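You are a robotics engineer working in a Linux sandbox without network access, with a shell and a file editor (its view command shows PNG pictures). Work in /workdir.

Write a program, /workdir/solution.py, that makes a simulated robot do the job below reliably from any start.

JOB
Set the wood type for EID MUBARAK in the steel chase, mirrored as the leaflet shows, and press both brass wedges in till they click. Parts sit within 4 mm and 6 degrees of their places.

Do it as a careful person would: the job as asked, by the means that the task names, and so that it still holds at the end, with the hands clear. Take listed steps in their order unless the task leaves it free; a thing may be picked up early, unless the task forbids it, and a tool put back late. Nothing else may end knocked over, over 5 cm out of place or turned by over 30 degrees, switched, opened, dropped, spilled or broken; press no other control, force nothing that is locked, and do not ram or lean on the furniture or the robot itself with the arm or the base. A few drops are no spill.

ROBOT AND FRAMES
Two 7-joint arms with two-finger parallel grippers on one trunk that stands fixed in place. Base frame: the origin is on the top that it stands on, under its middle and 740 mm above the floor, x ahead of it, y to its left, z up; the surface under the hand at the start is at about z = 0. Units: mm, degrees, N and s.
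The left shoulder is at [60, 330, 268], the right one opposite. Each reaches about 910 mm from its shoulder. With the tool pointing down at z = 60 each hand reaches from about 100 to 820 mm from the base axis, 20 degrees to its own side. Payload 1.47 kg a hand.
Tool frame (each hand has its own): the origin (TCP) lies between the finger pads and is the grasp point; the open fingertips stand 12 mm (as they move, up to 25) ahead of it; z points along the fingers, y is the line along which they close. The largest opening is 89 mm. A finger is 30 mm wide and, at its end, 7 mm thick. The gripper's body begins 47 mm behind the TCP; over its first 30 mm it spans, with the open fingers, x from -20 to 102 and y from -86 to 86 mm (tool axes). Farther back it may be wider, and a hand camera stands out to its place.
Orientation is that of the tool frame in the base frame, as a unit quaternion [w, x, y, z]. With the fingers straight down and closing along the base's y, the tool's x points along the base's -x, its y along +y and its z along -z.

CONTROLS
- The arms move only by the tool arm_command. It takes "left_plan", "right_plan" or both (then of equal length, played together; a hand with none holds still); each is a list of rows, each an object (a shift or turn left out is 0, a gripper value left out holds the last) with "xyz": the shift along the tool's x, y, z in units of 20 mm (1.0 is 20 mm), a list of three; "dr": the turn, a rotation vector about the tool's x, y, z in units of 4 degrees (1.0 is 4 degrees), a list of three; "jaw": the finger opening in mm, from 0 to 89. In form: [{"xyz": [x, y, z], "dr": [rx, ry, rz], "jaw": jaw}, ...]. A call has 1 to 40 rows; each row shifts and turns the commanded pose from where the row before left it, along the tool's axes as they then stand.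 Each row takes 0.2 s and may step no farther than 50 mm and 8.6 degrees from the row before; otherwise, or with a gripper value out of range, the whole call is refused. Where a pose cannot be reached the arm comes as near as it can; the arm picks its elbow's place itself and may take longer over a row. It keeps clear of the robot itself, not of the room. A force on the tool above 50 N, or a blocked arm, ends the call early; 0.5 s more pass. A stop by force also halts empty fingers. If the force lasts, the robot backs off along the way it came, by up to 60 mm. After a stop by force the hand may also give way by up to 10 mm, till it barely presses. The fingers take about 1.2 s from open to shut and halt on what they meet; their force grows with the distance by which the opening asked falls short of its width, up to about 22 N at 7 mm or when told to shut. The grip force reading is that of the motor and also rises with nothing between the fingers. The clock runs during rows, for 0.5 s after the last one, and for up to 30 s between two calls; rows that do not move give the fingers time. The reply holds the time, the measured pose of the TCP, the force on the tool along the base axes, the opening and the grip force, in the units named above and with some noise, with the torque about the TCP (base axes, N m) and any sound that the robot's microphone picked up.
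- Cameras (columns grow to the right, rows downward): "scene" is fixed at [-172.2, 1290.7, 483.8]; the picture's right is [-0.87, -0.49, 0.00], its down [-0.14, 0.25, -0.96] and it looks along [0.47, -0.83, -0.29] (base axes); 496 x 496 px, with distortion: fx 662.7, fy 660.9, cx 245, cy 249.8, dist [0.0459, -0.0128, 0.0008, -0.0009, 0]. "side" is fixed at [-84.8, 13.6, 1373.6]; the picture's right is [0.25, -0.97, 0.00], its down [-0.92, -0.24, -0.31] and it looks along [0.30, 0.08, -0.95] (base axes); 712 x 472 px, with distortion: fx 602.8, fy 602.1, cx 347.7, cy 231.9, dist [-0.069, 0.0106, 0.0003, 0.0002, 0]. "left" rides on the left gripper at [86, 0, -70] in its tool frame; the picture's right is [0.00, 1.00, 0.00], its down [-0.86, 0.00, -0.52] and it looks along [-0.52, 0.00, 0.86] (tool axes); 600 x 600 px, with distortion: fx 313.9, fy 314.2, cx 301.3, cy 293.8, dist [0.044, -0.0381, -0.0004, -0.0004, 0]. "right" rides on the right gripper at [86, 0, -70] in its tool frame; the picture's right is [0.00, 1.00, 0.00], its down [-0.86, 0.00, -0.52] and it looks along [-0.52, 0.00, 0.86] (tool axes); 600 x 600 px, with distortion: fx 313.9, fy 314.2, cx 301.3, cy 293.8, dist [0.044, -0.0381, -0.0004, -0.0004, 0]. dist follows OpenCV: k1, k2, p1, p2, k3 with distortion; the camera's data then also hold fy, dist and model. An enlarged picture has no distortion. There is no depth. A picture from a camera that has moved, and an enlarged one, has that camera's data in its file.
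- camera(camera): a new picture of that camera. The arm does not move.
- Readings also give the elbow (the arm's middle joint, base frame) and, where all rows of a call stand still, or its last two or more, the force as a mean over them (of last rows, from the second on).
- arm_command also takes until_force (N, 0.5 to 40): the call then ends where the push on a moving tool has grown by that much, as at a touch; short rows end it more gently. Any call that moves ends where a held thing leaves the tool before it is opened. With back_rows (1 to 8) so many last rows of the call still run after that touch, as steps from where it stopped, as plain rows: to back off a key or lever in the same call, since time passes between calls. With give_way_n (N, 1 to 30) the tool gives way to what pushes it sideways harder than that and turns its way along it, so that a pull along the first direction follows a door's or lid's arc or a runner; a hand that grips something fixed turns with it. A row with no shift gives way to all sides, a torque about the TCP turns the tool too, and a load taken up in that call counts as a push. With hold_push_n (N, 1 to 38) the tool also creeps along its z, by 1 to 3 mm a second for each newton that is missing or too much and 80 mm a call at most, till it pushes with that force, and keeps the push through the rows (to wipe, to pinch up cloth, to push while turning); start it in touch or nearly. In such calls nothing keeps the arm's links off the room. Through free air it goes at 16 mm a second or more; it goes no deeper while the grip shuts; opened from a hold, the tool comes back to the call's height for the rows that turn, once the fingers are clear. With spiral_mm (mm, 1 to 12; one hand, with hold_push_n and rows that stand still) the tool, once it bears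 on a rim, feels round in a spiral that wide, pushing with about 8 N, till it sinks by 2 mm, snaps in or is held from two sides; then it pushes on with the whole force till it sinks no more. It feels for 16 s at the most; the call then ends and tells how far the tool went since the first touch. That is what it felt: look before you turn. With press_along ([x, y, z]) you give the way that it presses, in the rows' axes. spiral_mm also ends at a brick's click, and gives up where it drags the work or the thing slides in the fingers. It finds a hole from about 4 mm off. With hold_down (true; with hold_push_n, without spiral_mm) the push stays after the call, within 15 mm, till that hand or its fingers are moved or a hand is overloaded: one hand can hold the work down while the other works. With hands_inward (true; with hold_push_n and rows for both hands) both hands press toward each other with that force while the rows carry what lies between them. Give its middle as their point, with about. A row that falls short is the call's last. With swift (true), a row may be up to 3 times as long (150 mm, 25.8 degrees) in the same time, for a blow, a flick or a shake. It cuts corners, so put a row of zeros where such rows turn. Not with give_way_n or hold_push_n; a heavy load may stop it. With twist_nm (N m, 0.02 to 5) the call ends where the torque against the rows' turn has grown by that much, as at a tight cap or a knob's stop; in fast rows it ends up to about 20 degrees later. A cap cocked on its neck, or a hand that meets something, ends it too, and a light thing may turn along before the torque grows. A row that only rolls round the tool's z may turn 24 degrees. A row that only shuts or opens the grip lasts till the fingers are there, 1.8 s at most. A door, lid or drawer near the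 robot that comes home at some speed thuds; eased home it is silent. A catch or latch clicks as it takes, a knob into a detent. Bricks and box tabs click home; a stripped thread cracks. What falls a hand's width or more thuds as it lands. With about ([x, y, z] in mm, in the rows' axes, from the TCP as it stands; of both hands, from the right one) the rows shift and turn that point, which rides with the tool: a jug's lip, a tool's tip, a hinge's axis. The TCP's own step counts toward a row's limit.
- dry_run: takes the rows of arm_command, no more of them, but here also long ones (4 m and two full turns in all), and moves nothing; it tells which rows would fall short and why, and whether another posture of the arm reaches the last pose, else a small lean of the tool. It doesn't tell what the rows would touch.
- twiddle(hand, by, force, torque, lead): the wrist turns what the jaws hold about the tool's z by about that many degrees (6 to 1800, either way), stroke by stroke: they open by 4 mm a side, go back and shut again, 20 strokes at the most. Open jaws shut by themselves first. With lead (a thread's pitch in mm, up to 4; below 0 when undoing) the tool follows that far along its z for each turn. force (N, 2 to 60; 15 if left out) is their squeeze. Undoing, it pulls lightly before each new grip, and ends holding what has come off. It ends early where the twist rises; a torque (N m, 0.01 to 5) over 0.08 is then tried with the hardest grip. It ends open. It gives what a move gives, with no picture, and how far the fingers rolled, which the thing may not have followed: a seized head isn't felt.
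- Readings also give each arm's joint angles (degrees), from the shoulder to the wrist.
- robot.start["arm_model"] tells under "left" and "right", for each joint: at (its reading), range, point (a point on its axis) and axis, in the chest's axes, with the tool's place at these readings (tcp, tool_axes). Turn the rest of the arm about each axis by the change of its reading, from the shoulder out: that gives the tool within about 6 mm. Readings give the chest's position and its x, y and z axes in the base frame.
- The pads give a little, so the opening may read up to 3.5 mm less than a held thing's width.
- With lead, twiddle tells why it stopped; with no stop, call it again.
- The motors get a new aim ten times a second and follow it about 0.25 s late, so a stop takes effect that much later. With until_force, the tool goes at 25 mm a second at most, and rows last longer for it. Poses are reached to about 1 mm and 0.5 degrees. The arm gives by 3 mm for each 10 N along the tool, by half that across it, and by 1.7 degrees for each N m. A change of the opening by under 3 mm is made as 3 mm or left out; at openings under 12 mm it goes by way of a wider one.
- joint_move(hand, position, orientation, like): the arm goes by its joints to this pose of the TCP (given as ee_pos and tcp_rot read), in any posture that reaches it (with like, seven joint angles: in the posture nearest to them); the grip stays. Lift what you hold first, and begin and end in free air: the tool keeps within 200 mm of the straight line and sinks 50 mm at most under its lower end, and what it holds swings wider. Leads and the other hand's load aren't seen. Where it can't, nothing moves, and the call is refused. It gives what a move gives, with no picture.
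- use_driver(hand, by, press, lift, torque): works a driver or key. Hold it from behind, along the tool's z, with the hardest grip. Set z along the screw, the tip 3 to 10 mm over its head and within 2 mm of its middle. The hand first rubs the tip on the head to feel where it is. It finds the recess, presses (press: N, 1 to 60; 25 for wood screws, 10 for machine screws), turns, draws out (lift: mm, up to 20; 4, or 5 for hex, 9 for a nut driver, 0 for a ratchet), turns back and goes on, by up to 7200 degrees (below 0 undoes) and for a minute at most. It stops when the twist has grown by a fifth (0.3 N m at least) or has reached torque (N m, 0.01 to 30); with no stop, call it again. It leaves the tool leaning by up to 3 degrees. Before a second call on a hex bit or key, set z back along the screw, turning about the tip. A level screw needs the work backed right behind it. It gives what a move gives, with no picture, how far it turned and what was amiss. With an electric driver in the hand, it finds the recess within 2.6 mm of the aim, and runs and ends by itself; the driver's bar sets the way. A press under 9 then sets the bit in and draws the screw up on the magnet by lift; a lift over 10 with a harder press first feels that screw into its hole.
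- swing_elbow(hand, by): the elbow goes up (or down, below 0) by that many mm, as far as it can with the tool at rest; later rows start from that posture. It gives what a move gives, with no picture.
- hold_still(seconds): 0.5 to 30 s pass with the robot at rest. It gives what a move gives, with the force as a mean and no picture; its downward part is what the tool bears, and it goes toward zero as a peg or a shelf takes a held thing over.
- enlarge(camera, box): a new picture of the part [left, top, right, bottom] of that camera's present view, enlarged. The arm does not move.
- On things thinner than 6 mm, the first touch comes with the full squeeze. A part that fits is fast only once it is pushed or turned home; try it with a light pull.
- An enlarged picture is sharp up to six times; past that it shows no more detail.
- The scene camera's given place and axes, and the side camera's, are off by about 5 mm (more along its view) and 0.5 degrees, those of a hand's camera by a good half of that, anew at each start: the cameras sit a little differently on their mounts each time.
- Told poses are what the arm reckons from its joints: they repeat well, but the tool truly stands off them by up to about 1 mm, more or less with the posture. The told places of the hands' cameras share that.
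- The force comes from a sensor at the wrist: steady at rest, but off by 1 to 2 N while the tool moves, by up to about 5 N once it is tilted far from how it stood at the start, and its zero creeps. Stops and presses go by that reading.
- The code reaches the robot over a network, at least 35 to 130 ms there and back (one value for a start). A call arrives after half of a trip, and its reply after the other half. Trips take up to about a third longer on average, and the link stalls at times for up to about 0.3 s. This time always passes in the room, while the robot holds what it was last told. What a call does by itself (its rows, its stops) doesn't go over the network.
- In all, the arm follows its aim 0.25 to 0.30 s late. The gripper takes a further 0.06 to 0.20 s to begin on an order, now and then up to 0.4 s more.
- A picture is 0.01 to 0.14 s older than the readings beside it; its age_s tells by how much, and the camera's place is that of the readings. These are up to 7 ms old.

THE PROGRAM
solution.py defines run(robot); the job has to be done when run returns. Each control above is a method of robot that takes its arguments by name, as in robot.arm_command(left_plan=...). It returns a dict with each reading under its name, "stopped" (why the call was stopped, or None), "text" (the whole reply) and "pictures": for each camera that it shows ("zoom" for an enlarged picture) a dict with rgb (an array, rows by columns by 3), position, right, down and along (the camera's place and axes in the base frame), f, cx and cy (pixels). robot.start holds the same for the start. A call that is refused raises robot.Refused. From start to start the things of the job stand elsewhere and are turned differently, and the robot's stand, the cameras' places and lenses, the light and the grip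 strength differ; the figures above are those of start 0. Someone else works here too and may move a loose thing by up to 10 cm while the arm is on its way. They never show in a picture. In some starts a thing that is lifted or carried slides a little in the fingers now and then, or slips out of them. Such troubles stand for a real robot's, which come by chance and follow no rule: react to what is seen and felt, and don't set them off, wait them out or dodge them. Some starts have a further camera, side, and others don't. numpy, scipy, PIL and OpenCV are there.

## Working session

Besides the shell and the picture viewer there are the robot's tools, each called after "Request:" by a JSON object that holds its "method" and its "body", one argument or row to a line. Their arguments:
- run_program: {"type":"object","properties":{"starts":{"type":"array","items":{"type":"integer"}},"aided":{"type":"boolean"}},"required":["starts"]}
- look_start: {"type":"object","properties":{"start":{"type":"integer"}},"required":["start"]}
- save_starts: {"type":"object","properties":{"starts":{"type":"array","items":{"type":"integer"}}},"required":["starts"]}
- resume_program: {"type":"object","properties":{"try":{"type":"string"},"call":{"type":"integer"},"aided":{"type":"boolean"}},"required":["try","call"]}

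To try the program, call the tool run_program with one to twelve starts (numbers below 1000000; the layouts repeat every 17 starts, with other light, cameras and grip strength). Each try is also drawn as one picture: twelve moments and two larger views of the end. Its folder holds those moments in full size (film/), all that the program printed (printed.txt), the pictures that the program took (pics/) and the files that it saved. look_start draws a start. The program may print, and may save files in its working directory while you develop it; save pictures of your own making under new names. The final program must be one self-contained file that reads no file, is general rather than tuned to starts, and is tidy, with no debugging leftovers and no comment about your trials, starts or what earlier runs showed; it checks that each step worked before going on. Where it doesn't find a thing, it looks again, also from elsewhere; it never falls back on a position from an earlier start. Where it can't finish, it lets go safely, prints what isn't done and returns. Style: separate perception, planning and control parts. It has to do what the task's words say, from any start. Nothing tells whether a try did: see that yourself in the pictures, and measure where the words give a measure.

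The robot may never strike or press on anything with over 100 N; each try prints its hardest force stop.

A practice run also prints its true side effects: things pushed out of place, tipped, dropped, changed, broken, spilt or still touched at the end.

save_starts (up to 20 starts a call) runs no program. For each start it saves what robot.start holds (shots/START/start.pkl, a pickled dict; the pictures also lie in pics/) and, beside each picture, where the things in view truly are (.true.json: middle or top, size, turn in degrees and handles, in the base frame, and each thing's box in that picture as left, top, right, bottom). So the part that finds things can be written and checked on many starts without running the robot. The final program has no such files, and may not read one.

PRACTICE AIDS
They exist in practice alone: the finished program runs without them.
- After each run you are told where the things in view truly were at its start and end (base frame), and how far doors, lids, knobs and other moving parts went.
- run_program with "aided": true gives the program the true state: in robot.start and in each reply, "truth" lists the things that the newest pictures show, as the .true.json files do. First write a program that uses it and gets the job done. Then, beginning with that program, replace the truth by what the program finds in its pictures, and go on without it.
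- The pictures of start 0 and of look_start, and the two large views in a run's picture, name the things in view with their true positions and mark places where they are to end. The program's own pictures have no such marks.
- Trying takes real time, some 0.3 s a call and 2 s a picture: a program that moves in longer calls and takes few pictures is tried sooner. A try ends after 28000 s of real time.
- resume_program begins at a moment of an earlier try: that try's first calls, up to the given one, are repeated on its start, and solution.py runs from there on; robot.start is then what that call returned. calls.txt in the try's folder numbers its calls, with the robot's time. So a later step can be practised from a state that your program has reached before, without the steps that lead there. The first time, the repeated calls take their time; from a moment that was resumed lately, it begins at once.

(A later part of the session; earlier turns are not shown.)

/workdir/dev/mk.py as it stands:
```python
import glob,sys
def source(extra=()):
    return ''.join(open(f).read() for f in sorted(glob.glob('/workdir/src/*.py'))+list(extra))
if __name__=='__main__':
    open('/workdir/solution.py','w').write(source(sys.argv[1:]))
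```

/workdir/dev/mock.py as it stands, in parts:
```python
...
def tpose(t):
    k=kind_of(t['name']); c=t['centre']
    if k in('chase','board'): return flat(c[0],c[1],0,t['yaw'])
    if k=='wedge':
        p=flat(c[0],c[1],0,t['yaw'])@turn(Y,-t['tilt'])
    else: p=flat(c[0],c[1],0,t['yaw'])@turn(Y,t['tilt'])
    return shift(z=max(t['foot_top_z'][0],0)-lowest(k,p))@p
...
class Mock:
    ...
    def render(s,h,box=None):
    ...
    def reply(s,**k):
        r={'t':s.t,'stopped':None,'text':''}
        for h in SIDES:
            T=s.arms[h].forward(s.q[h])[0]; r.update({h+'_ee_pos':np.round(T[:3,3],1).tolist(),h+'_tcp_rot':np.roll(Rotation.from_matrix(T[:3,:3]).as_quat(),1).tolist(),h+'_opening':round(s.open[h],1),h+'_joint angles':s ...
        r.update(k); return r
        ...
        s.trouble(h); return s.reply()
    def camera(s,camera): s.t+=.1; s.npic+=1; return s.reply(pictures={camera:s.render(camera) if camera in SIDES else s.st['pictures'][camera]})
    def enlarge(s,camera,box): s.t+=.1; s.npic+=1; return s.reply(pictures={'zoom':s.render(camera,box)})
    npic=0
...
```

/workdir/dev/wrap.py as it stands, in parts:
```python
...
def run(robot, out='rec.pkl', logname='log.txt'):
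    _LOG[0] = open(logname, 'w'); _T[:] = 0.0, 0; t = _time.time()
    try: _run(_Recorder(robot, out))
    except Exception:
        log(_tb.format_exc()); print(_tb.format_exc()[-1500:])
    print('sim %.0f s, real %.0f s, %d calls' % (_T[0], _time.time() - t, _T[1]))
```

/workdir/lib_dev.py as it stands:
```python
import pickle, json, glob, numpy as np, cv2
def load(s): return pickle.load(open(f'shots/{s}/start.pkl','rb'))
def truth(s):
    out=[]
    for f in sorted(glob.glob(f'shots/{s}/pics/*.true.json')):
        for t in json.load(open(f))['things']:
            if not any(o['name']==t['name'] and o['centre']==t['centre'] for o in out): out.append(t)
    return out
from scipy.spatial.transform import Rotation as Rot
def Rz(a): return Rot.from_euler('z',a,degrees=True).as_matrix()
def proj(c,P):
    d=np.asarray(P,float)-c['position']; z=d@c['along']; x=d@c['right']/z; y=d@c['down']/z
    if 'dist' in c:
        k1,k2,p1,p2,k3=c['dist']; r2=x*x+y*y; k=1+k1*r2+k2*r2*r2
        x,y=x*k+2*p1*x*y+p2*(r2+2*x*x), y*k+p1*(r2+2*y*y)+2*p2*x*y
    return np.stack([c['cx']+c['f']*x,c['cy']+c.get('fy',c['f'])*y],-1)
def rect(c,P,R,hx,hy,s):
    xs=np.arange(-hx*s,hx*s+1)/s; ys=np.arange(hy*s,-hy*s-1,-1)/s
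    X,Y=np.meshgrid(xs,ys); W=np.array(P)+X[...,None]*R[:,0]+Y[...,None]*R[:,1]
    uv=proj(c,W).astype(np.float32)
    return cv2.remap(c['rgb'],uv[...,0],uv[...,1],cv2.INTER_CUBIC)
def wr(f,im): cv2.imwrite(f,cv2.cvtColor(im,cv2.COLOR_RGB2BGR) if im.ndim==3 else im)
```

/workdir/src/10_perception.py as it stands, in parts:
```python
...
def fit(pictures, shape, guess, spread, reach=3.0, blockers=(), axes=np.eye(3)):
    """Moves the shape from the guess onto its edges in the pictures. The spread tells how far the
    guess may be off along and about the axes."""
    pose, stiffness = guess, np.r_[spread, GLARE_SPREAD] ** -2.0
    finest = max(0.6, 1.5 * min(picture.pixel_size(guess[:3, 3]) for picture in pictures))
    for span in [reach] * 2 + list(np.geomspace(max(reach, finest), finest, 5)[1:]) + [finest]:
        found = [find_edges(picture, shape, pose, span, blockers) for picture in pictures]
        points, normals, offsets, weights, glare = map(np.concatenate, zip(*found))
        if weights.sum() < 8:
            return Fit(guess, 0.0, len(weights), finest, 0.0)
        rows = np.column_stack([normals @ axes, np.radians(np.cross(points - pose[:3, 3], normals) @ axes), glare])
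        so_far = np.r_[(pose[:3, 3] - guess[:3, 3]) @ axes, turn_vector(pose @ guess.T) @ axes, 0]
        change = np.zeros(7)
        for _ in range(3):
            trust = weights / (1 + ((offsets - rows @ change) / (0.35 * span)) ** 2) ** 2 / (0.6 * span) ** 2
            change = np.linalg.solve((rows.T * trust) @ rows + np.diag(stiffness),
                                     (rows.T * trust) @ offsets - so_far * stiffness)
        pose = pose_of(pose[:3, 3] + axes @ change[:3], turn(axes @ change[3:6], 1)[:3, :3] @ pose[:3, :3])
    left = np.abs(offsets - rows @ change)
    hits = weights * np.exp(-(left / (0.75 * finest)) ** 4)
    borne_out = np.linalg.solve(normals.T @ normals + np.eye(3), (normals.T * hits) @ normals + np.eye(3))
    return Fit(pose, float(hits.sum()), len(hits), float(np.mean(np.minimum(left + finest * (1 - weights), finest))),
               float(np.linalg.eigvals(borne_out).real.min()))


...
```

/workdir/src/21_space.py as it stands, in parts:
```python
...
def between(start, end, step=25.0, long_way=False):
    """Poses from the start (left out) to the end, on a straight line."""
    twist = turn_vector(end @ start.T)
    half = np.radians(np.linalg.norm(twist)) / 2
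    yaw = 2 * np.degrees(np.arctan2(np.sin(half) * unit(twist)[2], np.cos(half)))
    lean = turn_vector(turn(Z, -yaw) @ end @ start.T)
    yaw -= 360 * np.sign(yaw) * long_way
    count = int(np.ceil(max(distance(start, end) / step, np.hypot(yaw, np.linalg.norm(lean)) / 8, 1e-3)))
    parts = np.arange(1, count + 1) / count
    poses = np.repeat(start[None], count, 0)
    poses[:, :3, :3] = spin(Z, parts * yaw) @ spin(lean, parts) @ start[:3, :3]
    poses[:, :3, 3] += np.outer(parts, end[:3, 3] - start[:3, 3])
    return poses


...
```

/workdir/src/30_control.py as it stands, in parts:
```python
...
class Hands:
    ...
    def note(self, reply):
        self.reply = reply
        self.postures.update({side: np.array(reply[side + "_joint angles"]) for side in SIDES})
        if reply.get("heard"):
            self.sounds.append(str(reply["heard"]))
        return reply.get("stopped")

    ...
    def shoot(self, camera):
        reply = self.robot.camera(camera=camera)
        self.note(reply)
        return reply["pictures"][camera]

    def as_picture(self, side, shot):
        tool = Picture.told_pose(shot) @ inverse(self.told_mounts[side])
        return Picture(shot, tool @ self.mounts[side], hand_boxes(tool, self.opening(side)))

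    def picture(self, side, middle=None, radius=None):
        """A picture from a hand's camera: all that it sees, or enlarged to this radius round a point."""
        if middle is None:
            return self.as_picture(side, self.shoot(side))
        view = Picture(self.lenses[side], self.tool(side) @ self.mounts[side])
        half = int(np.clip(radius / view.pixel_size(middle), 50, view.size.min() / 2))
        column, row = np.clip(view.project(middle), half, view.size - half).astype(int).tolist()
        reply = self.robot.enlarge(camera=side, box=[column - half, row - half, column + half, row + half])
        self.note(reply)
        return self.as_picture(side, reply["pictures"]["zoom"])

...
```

```bash
cd /workdir && grep -n "\.T\b" src/*.py | grep -v ":3\]\.T\|)\.T\|:2\]\.T" | cut -c1-170
sed -i 's/turn_vector(pose @ guess.T)/turn_vector(pose @ inverse(guess))/' src/10_perception.py
sed -i 's/turn_vector(end @ start.T)/turn_vector(end @ inverse(start))/; s/turn(Z, -yaw) @ end @ start.T)/turn(Z, -yaw) @ end @ inverse(start))/' src/21_space.py
sed -i "s/if k in('chase','board'): return flat(c\[0\],c\[1\],0,t\['yaw'\])/if k in('chase','board'): return flat(c[0],c[1],0,t['yaw']+90*(k=='board' and t['size'][0]<t['size'][1]))/" dev/mock.py dev/common.py
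python3 - <<'EOF'
import sys; sys.path[:0]=['/workdir/dev','/workdir']
from lib_dev import *
for t in truth(0): print({k:v for k,v in t.items() if k!='box'})
EOF
sed -i 's/print(_tb.format_exc()\[-1500:\])/print(_tb.format_exc()[-700:])/' dev/wrap.py
timeout 560 python3 dev/mock.py 0
```

```text
src/10_perception.py:227:        so_far = np.r_[(pose[:3, 3] - guess[:3, 3]) @ axes, turn_vector(pose @ guess.T) @ axes, 0]
src/10_perception.py:231:            change = np.linalg.solve((rows.T * trust) @ rows + np.diag(stiffness),
src/10_perception.py:232:                                     (rows.T * trust) @ offsets - so_far * stiffness)
src/10_perception.py:236:    borne_out = np.linalg.solve(normals.T @ normals + np.eye(3), (normals.T * hits) @ normals + np.eye(3))
src/12_scene.py:69:        along = np.clip(ways @ centres.T, 0, np.linalg.norm(rays[seen], axis=1)[:, None])
src/12_scene.py:70:        seen[seen] = (np.sum(centres ** 2, 1) - 2 * along * (ways @ centres.T) + along ** 2 > (0.85 * balls[:, 3]) ** 2).all(1)
src/21_space.py:11:    twist = turn_vector(end @ start.T)
src/21_space.py:14:    lean = turn_vector(turn(Z, -yaw) @ end @ start.T)
{'name': 'steel type chase', 'centre': [264.0, 226.0, 8.0], 'size': [260.0, 136.0, 15.0], 'yaw': 4.0, 'tilt': 0, 'foot_top_z': [0.0, 15.0]}
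{'name': 'crescent type block', 'centre': [524.0, -71.0, 12.0], 'size': [31.0, 34.0, 23.0], 'yaw': 82.0, 'tilt': 0, 'foot_top_z': [0.0, 23.0]}
{'name': 'letter e type block', 'centre': [131.0, 420.0, 12.0], 'size': [22.0, 34.0, 23.0], 'yaw': 150.0, 'tilt': 0, 'foot_top_z': [0.0, 23.0]}
{'name': 'letter i type block', 'centre': [335.0, -202.0, 12.0], 'size': [13.0, 34.0, 23.0], 'yaw': 22.0, 'tilt': 0, 'foot_top_z': [0.0, 23.0]}
{'name': 'letter d type block', 'centre': [315.0, 347.0, 20.0], 'size': [26.0, 34.0, 23.0], 'yaw': -38.0, 'tilt': 0, 'foot_top_z': [8.0, 31.0]}
{'name': 'star type block', 'centre': [458.0, 395.0, 20.0], 'size': [33.0, 34.0, 23.0], 'yaw': 93.0, 'tilt': 0, 'foot_top_z': [8.0, 31.0]}
{'name': 'letter m type block', 'centre': [406.0, -23.0, 20.0], 'size': [35.0, 34.0, 23.0], 'yaw': -110.0, 'tilt': 0, 'foot_top_z': [8.0, 31.0]}
{'name': 'letter u type block', 'centre': [518.0, 507.0, 12.0], 'size': [28.0, 34.0, 23.0], 'yaw': -161.0, 'tilt': 0, 'foot_top_z': [0.0, 23.0]}
{'name': 'letter b type block', 'centre': [279.0, 84.0, 12.0], 'size': [24.0, 34.0, 23.0], 'yaw': 96.0, 'tilt': 0, 'foot_top_z': [0.0, 23.0]}
{'name': 'letter a type block', 'centre': [468.0, 93.0, 12.0], 'size': [30.0, 34.0, 23.0], 'yaw': 140.0, 'tilt': 0, 'foot_top_z': [0.0, 23.0]}
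{'name': 'letter r type block', 'centre': [444.0, 181.0, 12.0], 'size': [25.0, 34.0, 23.0], 'yaw': -58.0, 'tilt': 0, 'foot_top_z': [0.0, 23.0]}
{'name': 'letter a type block', 'centre': [425.0, -93.0, 20.0], 'size': [30.0, 34.0, 23.0], 'yaw': 131.0, 'tilt': 0, 'foot_top_z': [8.0, 31.0]}
{'name': 'letter k type block', 'centre': [293.0, 388.0, 20.0], 'size': [28.0, 34.0, 23.0], 'yaw': -5.0, 'tilt': 0, 'foot_top_z': [8.0, 31.0]}
{'name': 'brass wedge', 'centre': [341.0, 527.0, 8.0], 'size': [15.0, 34.0, 21.0], 'yaw': 80.0, 'tilt': 90, 'foot_top_z': [0.0, 15.0]}
{'name': 'brass wedge', 'centre': [458.0, 256.0, 8.0], 'size': [15.0, 34.0, 21.0], 'yaw': 166.0, 'tilt': 90, 'foot_top_z': [0.0, 15.0]}
{'name': 'type board', 'centre': [347.0, -40.0, 4.0], 'size': [135.0, 260.0, 8.0], 'yaw': -91.0, 'tilt': 0, 'foot_top_z': [0.0, 8.0]}
== layout 0
Done: the type is set and both wedges have clicked.
sim 428 s, real 82 s, 368 calls
14/14 set, 2 snapped, 92 pics; 
```

```bash
cd /workdir && python3 dev/mk.py dev/wrap.py && (OMP_NUM_THREADS=1 OPENBLAS_NUM_THREADS=1 nohup python3 dev/mock.py 1 2 3 4 5 6 7 8 9 10 11 12 13 14 15 16 > /tmp/mock/all.txt 2>&1 &)
```

```text
(no output)
```

Request:
{"method": "run_program", "body": {
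  "starts": [0,5]
}}

```text
start 0: the program ran to its end; ended at 2 s after 1 calls; force stops 0; side effects: none; picture: runs/009_start0/film.png
truly, at the start (base frame, mm): steel type chase middle [264.0, 226.0, 8.0], turned 4.0 degrees; crescent type block middle [524.0, -71.0, 12.0], turned 82.0 degrees; letter e type block middle [131.0, 420.0, 12.0], turned 150.0 degrees; letter i type block middle [335.0, -202.0, 12.0], turned 22.0 degrees; letter d type block middle [315.0, 347.0, 20.0], turned -38.0 degrees; star type block middle [458.0, 395.0, 20.0], turned 93.0 degrees; letter m type block middle [406.0, -23.0, 20.0], turned -110.0 degrees; letter u type block middle [518.0, 507.0, 12.0], turned -161.0 degrees; letter b type block middle [279.0, 84.0, 12.0], turned 96.0 degrees; letter a type block middle [468.0, 93.0, 12.0], turned 140.0 degrees; letter r type block middle [444.0, 181.0, 12.0], turned -58.0 degrees; letter a type block middle [425.0, -93.0, 20.0], turned 131.0 degrees; letter k type block middle [293.0, 388.0, 20.0], turned -5.0 degrees; brass wedge middle [341.0, 527.0, 8.0], turned 80.0 degrees; brass wedge middle [458.0, 256.0, 8.0], turned 166.0 degrees; type board middle [347.0, -40.0, 4.0], turned -91.0 degrees
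truly, at the end (base frame, mm): steel type chase middle [264.0, 226.0, 8.0], turned 4.0 degrees; crescent type block middle [524.0, -71.0, 12.0], turned 82.0 degrees; letter e type block middle [131.0, 420.0, 12.0], turned 150.0 degrees; letter i type block middle [335.0, -202.0, 12.0], turned 22.0 degrees; letter d type block middle [315.0, 347.0, 20.0], turned -38.0 degrees; star type block middle [458.0, 395.0, 20.0], turned 93.0 degrees; letter m type block middle [406.0, -23.0, 20.0], turned -110.0 degrees; letter u type block middle [518.0, 507.0, 12.0], turned -161.0 degrees; letter b type block middle [279.0, 84.0, 12.0], turned 96.0 degrees; letter a type block middle [468.0, 93.0, 12.0], turned 140.0 degrees; letter r type block middle [444.0, 181.0, 12.0], turned -58.0 degrees; letter a type block middle [425.0, -93.0, 20.0], turned 131.0 degrees; letter k type block middle [293.0, 388.0, 20.0], turned -5.0 degrees; brass wedge middle [341.0, 527.0, 8.0], turned 80.0 degrees; brass wedge middle [458.0, 256.0, 8.0], turned 166.0 degrees; type board middle [347.0, -40.0, 4.0], turned -91.0 degrees
ry: r = f(self, *a, **k)
             ~^^^^^^^^^^^^^^^
  File "solution.py", line 1692, in survey
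    unseen[self.scan(side, picture)] = 0
           ~~~~~~~~~^^^^^^^^^^^^^^^
  File "solution.py", line 1637, in scan
    self.inspect(side, spots[0])
    ~~~~~~~~~~~~^^^^^^^^^^^^^^^^
  File "solution.py", line 1620, in inspect
    picture = self.hands.picture(side, place, radius)
  File "solution.py", line 1481, in picture
    self.note(reply)
    ~~~~~~~~~^^^^^^^
  File "solution.py", line 1441, in note
    self.postures.update({side: np.array(reply[side + "_joint angles"]) for side in SIDES})
                                         ~~~~~^^^^^^^^^^^^^^^^^^^^^^^^
KeyError: 'left_joint angles'

sim 0 s, real 7 s, 1 calls

start 5: the program ran to its end; ended at 2 s after 1 calls; force stops 0; side effects: none; picture: runs/009_start5/film.png
truly, at the start (base frame, mm): steel type chase middle [199.0, 143.0, 8.0], turned -88.0 degrees; crescent type block middle [324.0, -44.0, 20.0], turned 74.0 degrees; letter e type block middle [353.0, 120.0, 12.0], turned 90.0 degrees; letter i type block middle [150.0, -173.0, 12.0], turned -113.0 degrees; letter d type block middle [383.0, 323.0, 20.0], turned 14.0 degrees; star type block middle [375.0, 444.0, 18.0], turned 56.0 degrees; letter m type block middle [139.0, -38.0, 12.0], turned -147.0 degrees; letter u type block middle [84.0, 442.0, 12.0], turned 39.0 degrees; letter b type block middle [377.0, -197.0, 12.0], turned 15.0 degrees; letter a type block middle [397.0, 59.0, 12.0], turned 57.0 degrees; letter r type block middle [318.0, 243.0, 12.0], turned -11.0 degrees; letter a type block middle [193.0, -100.0, 20.0], turned 109.0 degrees; letter k type block middle [365.0, 187.0, 12.0], turned -87.0 degrees; brass wedge middle [303.0, 492.0, 8.0], turned 160.0 degrees; brass wedge middle [328.0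, 34.0, 8.0], turned -168.0 degrees; type board middle [295.0, -88.0, 4.0], turned -90.0 degrees
truly, at the end (base frame, mm): steel type chase middle [199.0, 143.0, 8.0], turned -88.0 degrees; crescent type block middle [324.0, -44.0, 20.0], turned 74.0 degrees; letter e type block middle [353.0, 120.0, 12.0], turned 90.0 degrees; letter i type block middle [150.0, -173.0, 12.0], turned -113.0 degrees; letter d type block middle [383.0, 323.0, 20.0], turned 14.0 degrees; star type block middle [375.0, 444.0, 18.0], turned 56.0 degrees; letter m type block middle [139.0, -38.0, 12.0], turned -147.0 degrees; letter u type block middle [84.0, 442.0, 12.0], turned 39.0 degrees; letter b type block middle [377.0, -197.0, 12.0], turned 15.0 degrees; letter a type block middle [397.0, 59.0, 12.0], turned 57.0 degrees; letter r type block middle [318.0, 243.0, 12.0], turned -11.0 degrees; letter a type block middle [193.0, -100.0, 20.0], turned 109.0 degrees; letter k type block middle [365.0, 187.0, 12.0], turned -87.0 degrees; brass wedge middle [303.0, 492.0, 8.0], turned 160.0 degrees; brass wedge middle [328.0, 34.0, 8.0], turned -168.0 degrees; type board middle [295.0, -88.0, 4.0], turned -90.0 degrees
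ry: r = f(self, *a, **k)
             ~^^^^^^^^^^^^^^^
  File "solution.py", line 1692, in survey
    unseen[self.scan(side, picture)] = 0
           ~~~~~~~~~^^^^^^^^^^^^^^^
  File "solution.py", line 1637, in scan
    self.inspect(side, spots[0])
    ~~~~~~~~~~~~^^^^^^^^^^^^^^^^
  File "solution.py", line 1620, in inspect
    picture = self.hands.picture(side, place, radius)
  File "solution.py", line 1481, in picture
    self.note(reply)
    ~~~~~~~~~^^^^^^^
  File "solution.py", line 1441, in note
    self.postures.update({side: np.array(reply[side + "_joint angles"]) for side in SIDES})
                                         ~~~~~^^^^^^^^^^^^^^^^^^^^^^^^
KeyError: 'left_joint angles'

sim 0 s, real 7 s, 1 calls
```

```bash
cd /workdir; ls runs/009_start0; cat > dev/rec.py <<'EOF'
import pickle,zlib
def records(f):
    out=[]
    with open(f,'rb') as h:
        while True:
            try: out.append(pickle.loads(zlib.decompress(pickle.load(h))))
            except EOFError: return out
EOF
python3 - <<'EOF'
import sys; sys.path[:0]=['/workdir/dev']
from rec import *
R=records('runs/009_start0/rec.pkl')
for n,k,r in R: print(n,k,{a:(b if a not in('pictures','arm_model') else '') for a,b in r.items()} if n!='start' else list(r))
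EOF
cat runs/009_start0/log.txt | cut -c1-200 | head; cat /tmp/mock/all.txt
```

```text
calls.txt
film
film.png
log.txt
pics
printed.txt
rec.pkl
solution.py
start {} ['stopped', 'text', 't', 'left_ee_pos', 'left_tcp_rot', 'left_contact_force', 'left_torque', 'left_opening', 'left_gripper_force', 'left_joint angles', 'left_elbow', 'right_ee_pos', 'right_tcp_rot', 'right_contact_force', 'right_torque', 'right_opening', 'right_gripper_force', 'right_joint angles', 'right_elbow', 'chest position', 'chest axes', 'pictures', 'arm_model']
enlarge {'camera': 'left', 'box': [416, 103, 552, 239]} {'stopped': None, 'text': '4.41 times; it has an f, cx and cy of its own', '4.41 times; it has an f, cx and cy of its own': '', 'pictures': ''}
   0    0.0 > survey
   0    0.0     < calibrate left [{'position': array([267.9, 298.4, 418. ]), 'right': array([8.e-04, 1.e+00, 4.e-04]), 'down] => True [0.0s] 
   0    0.0     < calibrate right [{'position': array([375.6, -26.8, 408. ]), 'right': array([4.e-04, 1.e+00, 1.e-04]), 'down] => True [0.0s] 
   0    0.0   < find_leaflet => [pic pic] [1.2s] 
   0    0.0   < follow_chase pic => True [0.5s] (264.9 225.6 -2.8 yaw 4.2 tilt 0.3)
   1    0.0       . enlarge {'camera': 'left', 'box': [416, 103, 552, 239]}
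   1    0.0 Traceback (most recent call last):
  File "solution.py", line 1979, in run
    try: _run(_Recorder(robot, out))
         ~~~~^^^^^^^^^^^^^^^^^^^^^^^
/workdir/dev/mock.py:144: RuntimeWarning: invalid value encountered in arccos
  log('     mock grip',p.kind,'off',rel[1,3],'angle',float(np.degrees(np.arccos(abs(rel[1,k])))))
== layout 1
Not finished, as the I could not be set (not set: I, D, star, wedge, M, U, B, A, R, A, K, wedge; wedges that clicked: 0 of 2).
sim 302 s, real 51 s, 307 calls
3/14 set, 0 snapped, 75 pics; 
```

```bash
cd /workdir && python3 - <<'EOF'
import re
p='src/30_control.py'; s=open(p).read()
s=s.replace("""        self.note(reply)
        return self.as_picture(side, reply["pictures"]["zoom"])""","""        return self.as_picture(side, reply["pictures"]["zoom"])""")
open(p,'w').write(s)
p='dev/mock.py'; s=open(p).read()
s=s.replace("return s.reply(pictures={'zoom':s.render(camera,box)})","return dict(stopped=None,text='',pictures={'zoom':s.render(camera,box)})").replace("np.arccos(abs(rel[1,k]))","np.arccos(min(1,abs(rel[1,k])))")
open(p,'w').write(s)
EOF
python3 dev/mk.py dev/wrap.py
```

```text
(no output)
```

Request:
{"method": "run_program", "body": {
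  "starts": [0,5]
}}

```text
start 0: the program ran to its end; ended at 12 s after 13 calls; force stops 0; side effects: none; picture: runs/010_start0/film.png
truly, at the start (base frame, mm): steel type chase middle [264.0, 226.0, 8.0], turned 4.0 degrees; crescent type block middle [524.0, -71.0, 12.0], turned 82.0 degrees; letter e type block middle [131.0, 420.0, 12.0], turned 150.0 degrees; letter i type block middle [335.0, -202.0, 12.0], turned 22.0 degrees; letter d type block middle [315.0, 347.0, 20.0], turned -38.0 degrees; star type block middle [458.0, 395.0, 20.0], turned 93.0 degrees; letter m type block middle [406.0, -23.0, 20.0], turned -110.0 degrees; letter u type block middle [518.0, 507.0, 12.0], turned -161.0 degrees; letter b type block middle [279.0, 84.0, 12.0], turned 96.0 degrees; letter a type block middle [468.0, 93.0, 12.0], turned 140.0 degrees; letter r type block middle [444.0, 181.0, 12.0], turned -58.0 degrees; letter a type block middle [425.0, -93.0, 20.0], turned 131.0 degrees; letter k type block middle [293.0, 388.0, 20.0], turned -5.0 degrees; brass wedge middle [341.0, 527.0, 8.0], turned 80.0 degrees; brass wedge middle [458.0, 256.0, 8.0], turned 166.0 degrees; type board middle [347.0, -40.0, 4.0], turned -91.0 degrees
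truly, at the end (base frame, mm): steel type chase middle [264.0, 226.0, 8.0], turned 4.0 degrees; crescent type block middle [524.0, -71.0, 12.0], turned 82.0 degrees; letter e type block middle [131.0, 420.0, 12.0], turned 150.0 degrees; letter i type block middle [335.0, -202.0, 12.0], turned 22.0 degrees; letter d type block middle [315.0, 347.0, 20.0], turned -38.0 degrees; star type block middle [458.0, 395.0, 20.0], turned 93.0 degrees; letter m type block middle [406.0, -23.0, 20.0], turned -110.0 degrees; letter u type block middle [518.0, 507.0, 12.0], turned -161.0 degrees; letter b type block middle [279.0, 84.0, 12.0], turned 96.0 degrees; letter a type block middle [468.0, 93.0, 12.0], turned 140.0 degrees; letter r type block middle [444.0, 181.0, 12.0], turned -58.0 degrees; letter a type block middle [425.0, -93.0, 20.0], turned 131.0 degrees; letter k type block middle [293.0, 388.0, 20.0], turned -5.0 degrees; brass wedge middle [341.0, 527.0, 8.0], turned 80.0 degrees; brass wedge middle [458.0, 256.0, 8.0], turned 166.0 degrees; type board middle [347.0, -40.0, 4.0], turned -91.0 degrees
  ~~~~~~~~~~~^^^^^^^^^^^^^^^^^^^^^^^^^^^^^^^^^^^^^^
  File "solution.py", line 1942, in g
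    try: r = f(self, *a, **k)
             ~^^^^^^^^^^^^^^^
  File "solution.py", line 1652, in search
    picture = self.hands.picture(choice[0])
  File "solution.py", line 1476, in picture
    return self.as_picture(side, self.shoot(side))
                                 ~~~~~~~~~~^^^^^^
  File "solution.py", line 1466, in shoot
    self.note(reply)
    ~~~~~~~~~^^^^^^^
  File "solution.py", line 1441, in note
    self.postures.update({side: np.array(reply[side + "_joint angles"]) for side in SIDES})
                                         ~~~~~^^^^^^^^^^^^^^^^^^^^^^^^
KeyError: 'left_joint angles'

sim 12 s, real 31 s, 13 calls

start 5: the program ran to its end; ended at 11 s after 10 calls; force stops 0; side effects: none; picture: runs/010_start5/film.png
truly, at the start (base frame, mm): steel type chase middle [199.0, 143.0, 8.0], turned -88.0 degrees; crescent type block middle [324.0, -44.0, 20.0], turned 74.0 degrees; letter e type block middle [353.0, 120.0, 12.0], turned 90.0 degrees; letter i type block middle [150.0, -173.0, 12.0], turned -113.0 degrees; letter d type block middle [383.0, 323.0, 20.0], turned 14.0 degrees; star type block middle [375.0, 444.0, 18.0], turned 56.0 degrees; letter m type block middle [139.0, -38.0, 12.0], turned -147.0 degrees; letter u type block middle [84.0, 442.0, 12.0], turned 39.0 degrees; letter b type block middle [377.0, -197.0, 12.0], turned 15.0 degrees; letter a type block middle [397.0, 59.0, 12.0], turned 57.0 degrees; letter r type block middle [318.0, 243.0, 12.0], turned -11.0 degrees; letter a type block middle [193.0, -100.0, 20.0], turned 109.0 degrees; letter k type block middle [365.0, 187.0, 12.0], turned -87.0 degrees; brass wedge middle [303.0, 492.0, 8.0], turned 160.0 degrees; brass wedge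 middle [328.0, 34.0, 8.0], turned -168.0 degrees; type board middle [295.0, -88.0, 4.0], turned -90.0 degrees
truly, at the end (base frame, mm): steel type chase middle [199.0, 143.0, 8.0], turned -88.0 degrees; crescent type block middle [324.0, -44.0, 20.0], turned 74.0 degrees; letter e type block middle [353.0, 120.0, 12.0], turned 90.0 degrees; letter i type block middle [150.0, -173.0, 12.0], turned -113.0 degrees; letter d type block middle [383.0, 323.0, 20.0], turned 14.0 degrees; star type block middle [375.0, 444.0, 18.0], turned 56.0 degrees; letter m type block middle [139.0, -38.0, 12.0], turned -147.0 degrees; letter u type block middle [84.0, 442.0, 12.0], turned 39.0 degrees; letter b type block middle [377.0, -197.0, 12.0], turned 15.0 degrees; letter a type block middle [397.0, 59.0, 12.0], turned 57.0 degrees; letter r type block middle [318.0, 243.0, 12.0], turned -11.0 degrees; letter a type block middle [193.0, -100.0, 20.0], turned 109.0 degrees; letter k type block middle [365.0, 187.0, 12.0], turned -87.0 degrees; brass wedge middle [303.0, 492.0, 8.0], turned 160.0 degrees; brass wedge middle [328.0, 34.0, 8.0], turned -168.0 degrees; type board middle [295.0, -88.0, 4.0], turned -90.0 degrees
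  ~~~~~~~~~~~^^^^^^^^^^^^^^^^^^^^^^^^^^^^^^^^^^^^^^
  File "solution.py", line 1942, in g
    try: r = f(self, *a, **k)
             ~^^^^^^^^^^^^^^^
  File "solution.py", line 1652, in search
    picture = self.hands.picture(choice[0])
  File "solution.py", line 1476, in picture
    return self.as_picture(side, self.shoot(side))
                                 ~~~~~~~~~~^^^^^^
  File "solution.py", line 1466, in shoot
    self.note(reply)
    ~~~~~~~~~^^^^^^^
  File "solution.py", line 1441, in note
    self.postures.update({side: np.array(reply[side + "_joint angles"]) for side in SIDES})
                                         ~~~~~^^^^^^^^^^^^^^^^^^^^^^^^
KeyError: 'left_joint angles'

sim 11 s, real 25 s, 10 calls
```

```bash
cd /workdir; python3 - <<'EOF'
import sys; sys.path[:0]=['/workdir/dev']
from rec import *
R=records('runs/010_start0/rec.pkl')
for n,k,r in R[-3:]: print(n,k,{a:(b if a not in('pictures','arm_model') else {c:{d:e for d,e in v.items() if d!='rgb'} for c,v in b.items()}) for a,b in r.items()} if n!='start' else list(r))
EOF
cat runs/010_start0/log.txt | cut -c1-170 | head -70; cat /tmp/mock/all.txt
```

```text
joint_move {'hand': 'left', 'position': [120.73822254530944, 675.2779642798903, 325.7972813346258], 'orientation': [2.9357111890459636e-05, 0.8733823821266709, -0.4870351187086917, 8.290544381086449e-05], 'like': [-80.0, -25.0, 0.0, 125.0, 0.0, 80.0, -138.3]} {'stopped': None, 'text': 't: 10.7\nleft_ee_pos: [120.7, 675.3, 325.9]\nleft_tcp_rot: [0.001, 0.873, -0.488, 0.0]\nleft_contact_force: [0.1, -0.2, 0.2]\nleft_torque: [0.04, 0.03, 0.0]\nleft_opening: 88.8\nleft_gripper_force: 0.0\nleft_joint angles: [-77.6, -25.0, -1.9, 124.9, -0.9, 80.1, -137.6]\nleft_elbow: [42.0, 255.9, 556.1]\nright_ee_pos: [462.0, -27.1, 338.4]\nright_tcp_rot: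 [0.0, 0.0, 1.0, 0.0]\nright_contact_force: [-0.1, -0.1, 0.2]\nright_torque: [0.02, -0.02, 0.0]\nright_opening: 88.8\nright_gripper_force: 0.0\nright_joint angles: [24.5, 5.1, 13.3, 92.9, -1.2, 82.2, -142.1]\nright_elbow: [125.0, -287.1, 554.9]\nchest position: [-0.1, -0.0, 268.0]\nchest axes: [[1.0, 0.0, 0.0], [0.0, 1.0, 0.0], [0.0, 0.0, 1.0]]', 't': 10.7, 'left_ee_pos': [120.7, 675.3, 325.9], 'left_tcp_rot': [0.001, 0.873, -0.488, 0.0], 'left_contact_force': [0.1, -0.2, 0.2], 'left_torque': [0.04, 0.03, 0.0], 'left_opening': 88.8, 'left_gripper_force': 0.0, 'left_joint angles': [-77.6, -25.0, -1.9, 124.9, -0.9, 80.1, -137.6], 'left_elbow': [42.0, 255.9, 556.1], 'right_ee_pos': [462.0, -27.1, 338.4], 'right_tcp_rot': [0.0, 0.0, 1.0, 0.0], 'right_contact_force': [-0.1, -0.1, 0.2], 'right_torque': [0.02, -0.02, 0.0], 'right_opening': 88.8, 'right_gripper_force': 0.0, 'right_joint angles': [24.5, 5.1, 13.3, 92.9, -1.2, 82.2, -142.1], 'right_elbow': [125.0, -287.1, 554.9], 'chest position': [-0.1, -0.0, 268.0], 'chest axes': [[1.0, 0.0, 0.0], [0.0, 1.0, 0.0], [0.0, 0.0, 1.0]], 'pictures': {}}
joint_move {'hand': 'right', 'position': [162.3554064004611, -1.5391540382470479, 278.1133562501914], 'orientation': [-0.12375953807642825, 0.0, 0.9923122375215923, 0.0], 'like': [61.4976427254094, -21.426240206885222, 2.246807767117399, 129.59519734060422, 13.800452338530837, 78.60075078691796, -119.99947579891456]} {'stopped': None, 'text': 't: 12.3\nleft_ee_pos: [120.9, 675.1, 326.0]\nleft_tcp_rot: [0.0, 0.872, -0.489, -0.001]\nleft_contact_force: [0.4, -0.2, 0.3]\nleft_torque: [0.04, 0.08, 0.0]\nleft_opening: 88.8\nleft_gripper_force: 0.1\nleft_joint angles: [-77.5, -25.0, -1.9, 125.0, -0.9, 80.1, -137.6]\nleft_elbow: [42.0, 255.9, 556.1]\nright_ee_pos: [161.3, -1.8, 278.1]\nright_tcp_rot: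 [-0.124, 0.0, 0.992, 0.001]\nright_contact_force: [0.3, 0.0, 0.0]\nright_torque: [0.01, 0.05, -0.01]\nright_opening: 88.8\nright_gripper_force: 0.1\nright_joint angles: [61.7, -21.7, 2.2, 129.8, 13.9, 78.5, -119.9]\nright_elbow: [30.0, -381.0, 560.2]\nchest position: [-0.1, -0.0, 268.0]\nchest axes: [[1.0, 0.0, 0.0], [0.0, 1.0, 0.0], [0.0, 0.0, 1.0]]', 't': 12.3, 'left_ee_pos': [120.9, 675.1, 326.0], 'left_tcp_rot': [0.0, 0.872, -0.489, -0.001], 'left_contact_force': [0.4, -0.2, 0.3], 'left_torque': [0.04, 0.08, 0.0], 'left_opening': 88.8, 'left_gripper_force': 0.1, 'left_joint angles': [-77.5, -25.0, -1.9, 125.0, -0.9, 80.1, -137.6], 'left_elbow': [42.0, 255.9, 556.1], 'right_ee_pos': [161.3, -1.8, 278.1], 'right_tcp_rot': [-0.124, 0.0, 0.992, 0.001], 'right_contact_force': [0.3, 0.0, 0.0], 'right_torque': [0.01, 0.05, -0.01], 'right_opening': 88.8, 'right_gripper_force': 0.1, 'right_joint angles': [61.7, -21.7, 2.2, 129.8, 13.9, 78.5, -119.9], 'right_elbow': [30.0, -381.0, 560.2], 'chest position': [-0.1, -0.0, 268.0], 'chest axes': [[1.0, 0.0, 0.0], [0.0, 1.0, 0.0], [0.0, 0.0, 1.0]], 'pictures': {}}
camera {'camera': 'right'} {'stopped': None, 'text': 'taken', 'taken': '', 'pictures': {'right': {'position': array([ 95.1,  -1.9, 366.3]), 'right': array([0.0014, 1.    , 0.002 ]), 'down': array([ 0.9569, -0.0019,  0.2907]), 'along': array([ 0.2907,  0.0015, -0.9569]), 'f': 313.9, 'cx': 301.3, 'cy': 293.8, 'fy': 314.2, 'dist': array([ 0.044 , -0.0381, -0.0004, -0.0004,  0.    ]), 'model': 'radial', 'age_s': 0.037}}}
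   0    0.0 > survey
   0    0.0     < calibrate left [{'position': array([267.9, 298.4, 418. ]), 'right': array([8.e-04, 1.e+00, 4.e-04]), 'down] => True [0.0s] 
   0    0.0     < calibrate right [{'position': array([375.6, -26.8, 408. ]), 'right': array([4.e-04, 1.e+00, 1.e-04]), 'down] => True [0.0s] 
   0    0.0   < find_leaflet => [pic pic] [1.0s] 
   0    0.0   < follow_chase pic => True [0.4s] (264.9 225.6 -2.8 yaw 4.2 tilt 0.3)
   1    0.0       . enlarge {'camera': 'left', 'box': [416, 103, 552, 239]}
   1    0.0   < follow_chase pic => False [0.0s] 
   1    0.0   < identify pic True [342.4, 524.2, 11.0] => None [0.3s] 
   1    0.0   < identify pic False [348.0, 508.0, 26.0] => None [0.0s] 
   2    0.0       . enlarge {'camera': 'left', 'box': [211, 199, 329, 317]}
   2    0.0   < follow_chase pic => True [0.0s] (265.6 225.7 -3.0 yaw 4.3 tilt 0.3)
   2    0.0   < identify pic True [458.2, 256.1, 11.0] => None [0.3s] 
   2    0.0   < identify pic False [446.0, 270.0, 26.0] => None [0.0s] 
   2    0.0   < identify pic False [522.0, 274.0, 26.0] => None [0.0s] 
   2    0.0   < identify pic False [442.0, 248.0, 26.0] => None [0.0s] 
   3    0.0       . enlarge {'camera': 'left', 'box': [0, 245, 112, 357]}
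   3    0.0   < follow_chase pic => False [0.0s] 
   3    0.0   < identify pic False [522.0, -66.0, 26.0] => None [0.1s] 
   3    0.0   < identify pic False [590.0, -28.0, 26.0] => None [0.0s] 
   3    0.0   < identify pic False [568.0, -22.0, 26.0] => None [0.0s] 
   3    0.0   < follow_chase pic => True [0.0s] (263.4 227.6 -2.8 yaw 3.8 tilt 0.4)
   4    0.0       . enlarge {'camera': 'right', 'box': [163, 77, 313, 227]}
   4    0.0   < follow_chase pic => False [0.0s] 
   4    0.0   < identify pic False [424.0, -94.0, 26.0] => None [0.1s] 
   4    0.0   < identify pic False [456.0, -104.0, 26.0] => None [0.0s] 
   4    0.0   < identify pic False [392.0, -102.0, 26.0] => None [0.0s] 
   5    0.0       . enlarge {'camera': 'right', 'box': [405, 97, 551, 243]}
   5    0.0   < follow_chase pic => False [0.0s] 
   5    0.0   < identify pic False [444.0, 178.0, 26.0] => None [0.1s] 
   6    0.0       . enlarge {'camera': 'right', 'box': [199, 168, 331, 300]}
   6    0.0   < follow_chase pic => False [0.0s] 
   6    0.0   < identify pic False [520.0, -70.0, 26.0] => None [0.1s] 
   7    0.0       . enlarge {'camera': 'right', 'box': [328, 119, 470, 261]}
   7    0.0   < follow_chase pic => False [0.0s] 
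   7    0.0   < identify pic False [466.0, 92.0, 26.0] => None [0.1s] 
   7    0.0   < identify pic False [478.0, 70.0, 26.0] => None [0.0s] 
   8    0.0       . enlarge {'camera': 'right', 'box': [226, 54, 380, 208]}
   8    0.0   < follow_chase pic => False [0.0s] 
   8    0.0   < identify pic False [404.0, -22.0, 26.0] => None [0.1s] 
   9    0.0       . enlarge {'camera': 'right', 'box': [32, 0, 206, 174]}
   9    0.0   < follow_chase pic => False [0.0s] 
   9    0.0   < identify pic False [334.0, -198.0, 26.0] => None [0.1s] 
  10    0.0       . enlarge {'camera': 'right', 'box': [447, 111, 591, 255]}
  10    0.0   < follow_chase pic => False [0.0s] 
  10    0.0   < follow_part pic wedge?(458.3 253.5 9.4 yaw 77.9 tilt 90.2) => True [0.0s] 
  10    0.0   < follow_part pic R(444.3 180.5 11.5 yaw -58.2 tilt 0.0) => True [0.0s] 
  10    0.0   > search arr(160, 230) fn 370 [pic pic]
  11   10.7       . joi left n=0  [120.7, 675.3, 325.9] o=88.8 F [0.1, -0.2, 0.2] q [-78, -25, -2, 125, -1, 80, -138]  
  11   10.7     < travel left [-80.0, -25.0, 0.0, 125.0, 0.0, 80.0, -138.3] => True [0.0s] 
  12   12.3       . joi right n=0  [161.3, -1.8, 278.1] o=88.8 F [0.3, 0.0, 0.0] q [62, -22, 2, 130, 14, 78, -120]  
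  12   12.3     < travel right [61.5, -21.4, 2.2, 129.6, 13.8, 78.6, -120.0] (162.4 -1.5 278.1 yaw 180.0 tilt 165.8) => True [0.0s] 
  13   12.3       . camera {'camera': 'right'}
  13   12.3 Traceback (most recent call last):
  File "solution.py", line 1978, in run
    try: _run(_Recorder(robot, out))
         ~~~~^^^^^^^^^^^^^^^^^^^^^^^
  File "solution.py", line 1912, in run
    job.run()
    ~~~~~~~^^
  File "solution.py", line 1898, in run
    self.survey()
    ~~~~~~~~~~~^^
  File "solution.py", line 1942, in g
    try: r = f(self, *a, **k)
             ~^^^^^^^^^^^^^^^
  File "solution.py", line 1692, in survey
    self.search(unseen, lambda: False, 370, pictures)
    ~~~~~~~~~~~^^^^^^^^^^^^^^^^^^^^^^^^^^^^^^^^^^^^^^
  File "solution.py", line 1942, in g
    try: r = f(self, *a, **k)
/workdir/dev/mock.py:144: RuntimeWarning: invalid value encountered in arccos
  log('     mock grip',p.kind,'off',rel[1,3],'angle',float(np.degrees(np.arccos(abs(rel[1,k])))))
== layout 1
Not finished, as the I could not be set (not set: I, D, star, wedge, M, U, B, A, R, A, K, wedge; wedges that clicked: 0 of 2).
sim 302 s, real 51 s, 307 calls
3/14 set, 0 snapped, 75 pics; 
== layout 2
Done: the type is set and both wedges have clicked.
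sim 459 s, real 77 s, 377 calls
14/14 set, 2 snapped, 95 pics; 
```

```bash
cd /workdir && python3 - <<'EOF'
p='src/30_control.py'; s=open(p).read()
s=s.replace("""        reply = self.robot.camera(camera=camera)
        self.note(reply)
        return reply["pictures"][camera]""","""        return self.robot.camera(camera=camera)["pictures"][camera]""")
open(p,'w').write(s)
p='dev/mock.py'; s=open(p).read()
s=s.replace("return s.reply(pictures={camera:","return dict(stopped=None,text='',pictures={camera:")
open(p,'w').write(s)
EOF
python3 dev/mk.py dev/wrap.py
```

```text
(no output)
```

Request:
{"method": "run_program", "body": {
  "starts": [0,5]
}}

```text
start 0: the program ran to its end; ended at 210 s after 203 calls; force stops 0; side effects: none; picture: runs/011_start0/film.png
truly, at the start (base frame, mm): steel type chase middle [264.0, 226.0, 8.0], turned 4.0 degrees; crescent type block middle [524.0, -71.0, 12.0], turned 82.0 degrees; letter e type block middle [131.0, 420.0, 12.0], turned 150.0 degrees; letter i type block middle [335.0, -202.0, 12.0], turned 22.0 degrees; letter d type block middle [315.0, 347.0, 20.0], turned -38.0 degrees; star type block middle [458.0, 395.0, 20.0], turned 93.0 degrees; letter m type block middle [406.0, -23.0, 20.0], turned -110.0 degrees; letter u type block middle [518.0, 507.0, 12.0], turned -161.0 degrees; letter b type block middle [279.0, 84.0, 12.0], turned 96.0 degrees; letter a type block middle [468.0, 93.0, 12.0], turned 140.0 degrees; letter r type block middle [444.0, 181.0, 12.0], turned -58.0 degrees; letter a type block middle [425.0, -93.0, 20.0], turned 131.0 degrees; letter k type block middle [293.0, 388.0, 20.0], turned -5.0 degrees; brass wedge middle [341.0, 527.0, 8.0], turned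 80.0 degrees; brass wedge middle [458.0, 256.0, 8.0], turned 166.0 degrees; type board middle [347.0, -40.0, 4.0], turned -91.0 degrees
truly, at the end (base frame, mm): steel type chase middle [264.0, 226.0, 8.0], turned 4.0 degrees; crescent type block middle [370.0, 98.0, 12.0], turned 4.0 degrees; letter e type block middle [131.0, 420.0, 12.0], turned 150.0 degrees; letter i type block middle [335.0, -202.0, 12.0], turned 22.0 degrees; letter d type block middle [315.0, 347.0, 20.0], turned -38.0 degrees; star type block middle [458.0, 395.0, 20.0], turned 93.0 degrees; letter m type block middle [406.0, -23.0, 20.0], turned -110.0 degrees; letter u type block middle [518.0, 507.0, 12.0], turned -161.0 degrees; letter b type block middle [279.0, 84.0, 12.0], turned 96.0 degrees; letter a type block middle [468.0, 93.0, 12.0], turned 140.0 degrees; letter r type block middle [444.0, 181.0, 12.0], turned -58.0 degrees; letter a type block middle [425.0, -93.0, 20.0], turned 131.0 degrees; letter k type block middle [293.0, 388.0, 20.0], turned -5.0 degrees; brass wedge middle [341.0, 527.0, 8.0], turned 80.0 degrees; brass wedge middle [458.0, 256.0, 8.0], turned 166.0 degrees; type board middle [347.0, -40.0, 4.0], turned -91.0 degrees
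Not finished, as the crescent could not be set (not set: crescent, E, I, D, star, wedge, M, U, B, A, R, A, K, wedge; wedges that clicked: 0 of 2).
sim 210 s, real 500 s, 203 calls

start 5: the program ran to its end; ended at 380 s after 361 calls; force stops 0; side effects: none; picture: runs/011_start5/film.png
truly, at the start (base frame, mm): steel type chase middle [199.0, 143.0, 8.0], turned -88.0 degrees; crescent type block middle [324.0, -44.0, 20.0], turned 74.0 degrees; letter e type block middle [353.0, 120.0, 12.0], turned 90.0 degrees; letter i type block middle [150.0, -173.0, 12.0], turned -113.0 degrees; letter d type block middle [383.0, 323.0, 20.0], turned 14.0 degrees; star type block middle [375.0, 444.0, 18.0], turned 56.0 degrees; letter m type block middle [139.0, -38.0, 12.0], turned -147.0 degrees; letter u type block middle [84.0, 442.0, 12.0], turned 39.0 degrees; letter b type block middle [377.0, -197.0, 12.0], turned 15.0 degrees; letter a type block middle [397.0, 59.0, 12.0], turned 57.0 degrees; letter r type block middle [318.0, 243.0, 12.0], turned -11.0 degrees; letter a type block middle [193.0, -100.0, 20.0], turned 109.0 degrees; letter k type block middle [365.0, 187.0, 12.0], turned -87.0 degrees; brass wedge middle [303.0, 492.0, 8.0], turned 160.0 degrees; brass wedge middle [328.0, 34.0, 8.0], turned -168.0 degrees; type board middle [295.0, -88.0, 4.0], turned -90.0 degrees
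truly, at the end (base frame, mm): steel type chase middle [198.0, 143.0, 8.0], turned -88.0 degrees; crescent type block middle [228.0, 89.0, 17.0], turned -88.0 degrees; letter e type block middle [228.0, 119.0, 20.0], turned -88.0 degrees; letter i type block middle [226.0, 146.0, 12.0], turned 146.0 degrees; letter d type block middle [383.0, 323.0, 20.0], turned 14.0 degrees; star type block middle [375.0, 444.0, 18.0], turned 56.0 degrees; letter m type block middle [139.0, -38.0, 12.0], turned -147.0 degrees; letter u type block middle [84.0, 442.0, 12.0], turned 39.0 degrees; letter b type block middle [377.0, -197.0, 12.0], turned 15.0 degrees; letter a type block middle [397.0, 59.0, 12.0], turned 57.0 degrees; letter r type block middle [318.0, 243.0, 12.0], turned -11.0 degrees; letter a type block middle [193.0, -100.0, 20.0], turned 109.0 degrees; letter k type block middle [365.0, 187.0, 12.0], turned -87.0 degrees; brass wedge middle [303.0, 492.0, 8.0], turned 160.0 degrees; brass wedge middle [328.0, 34.0, 8.0], turned -168.0 degrees; type board middle [295.0, -88.0, 4.0], turned -90.0 degrees
Not finished, as the I was not found (not set: I, D, star, wedge, M, U, B, A, R, A, K, wedge; wedges that clicked: 0 of 2).
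sim 380 s, real 783 s, 361 calls
```

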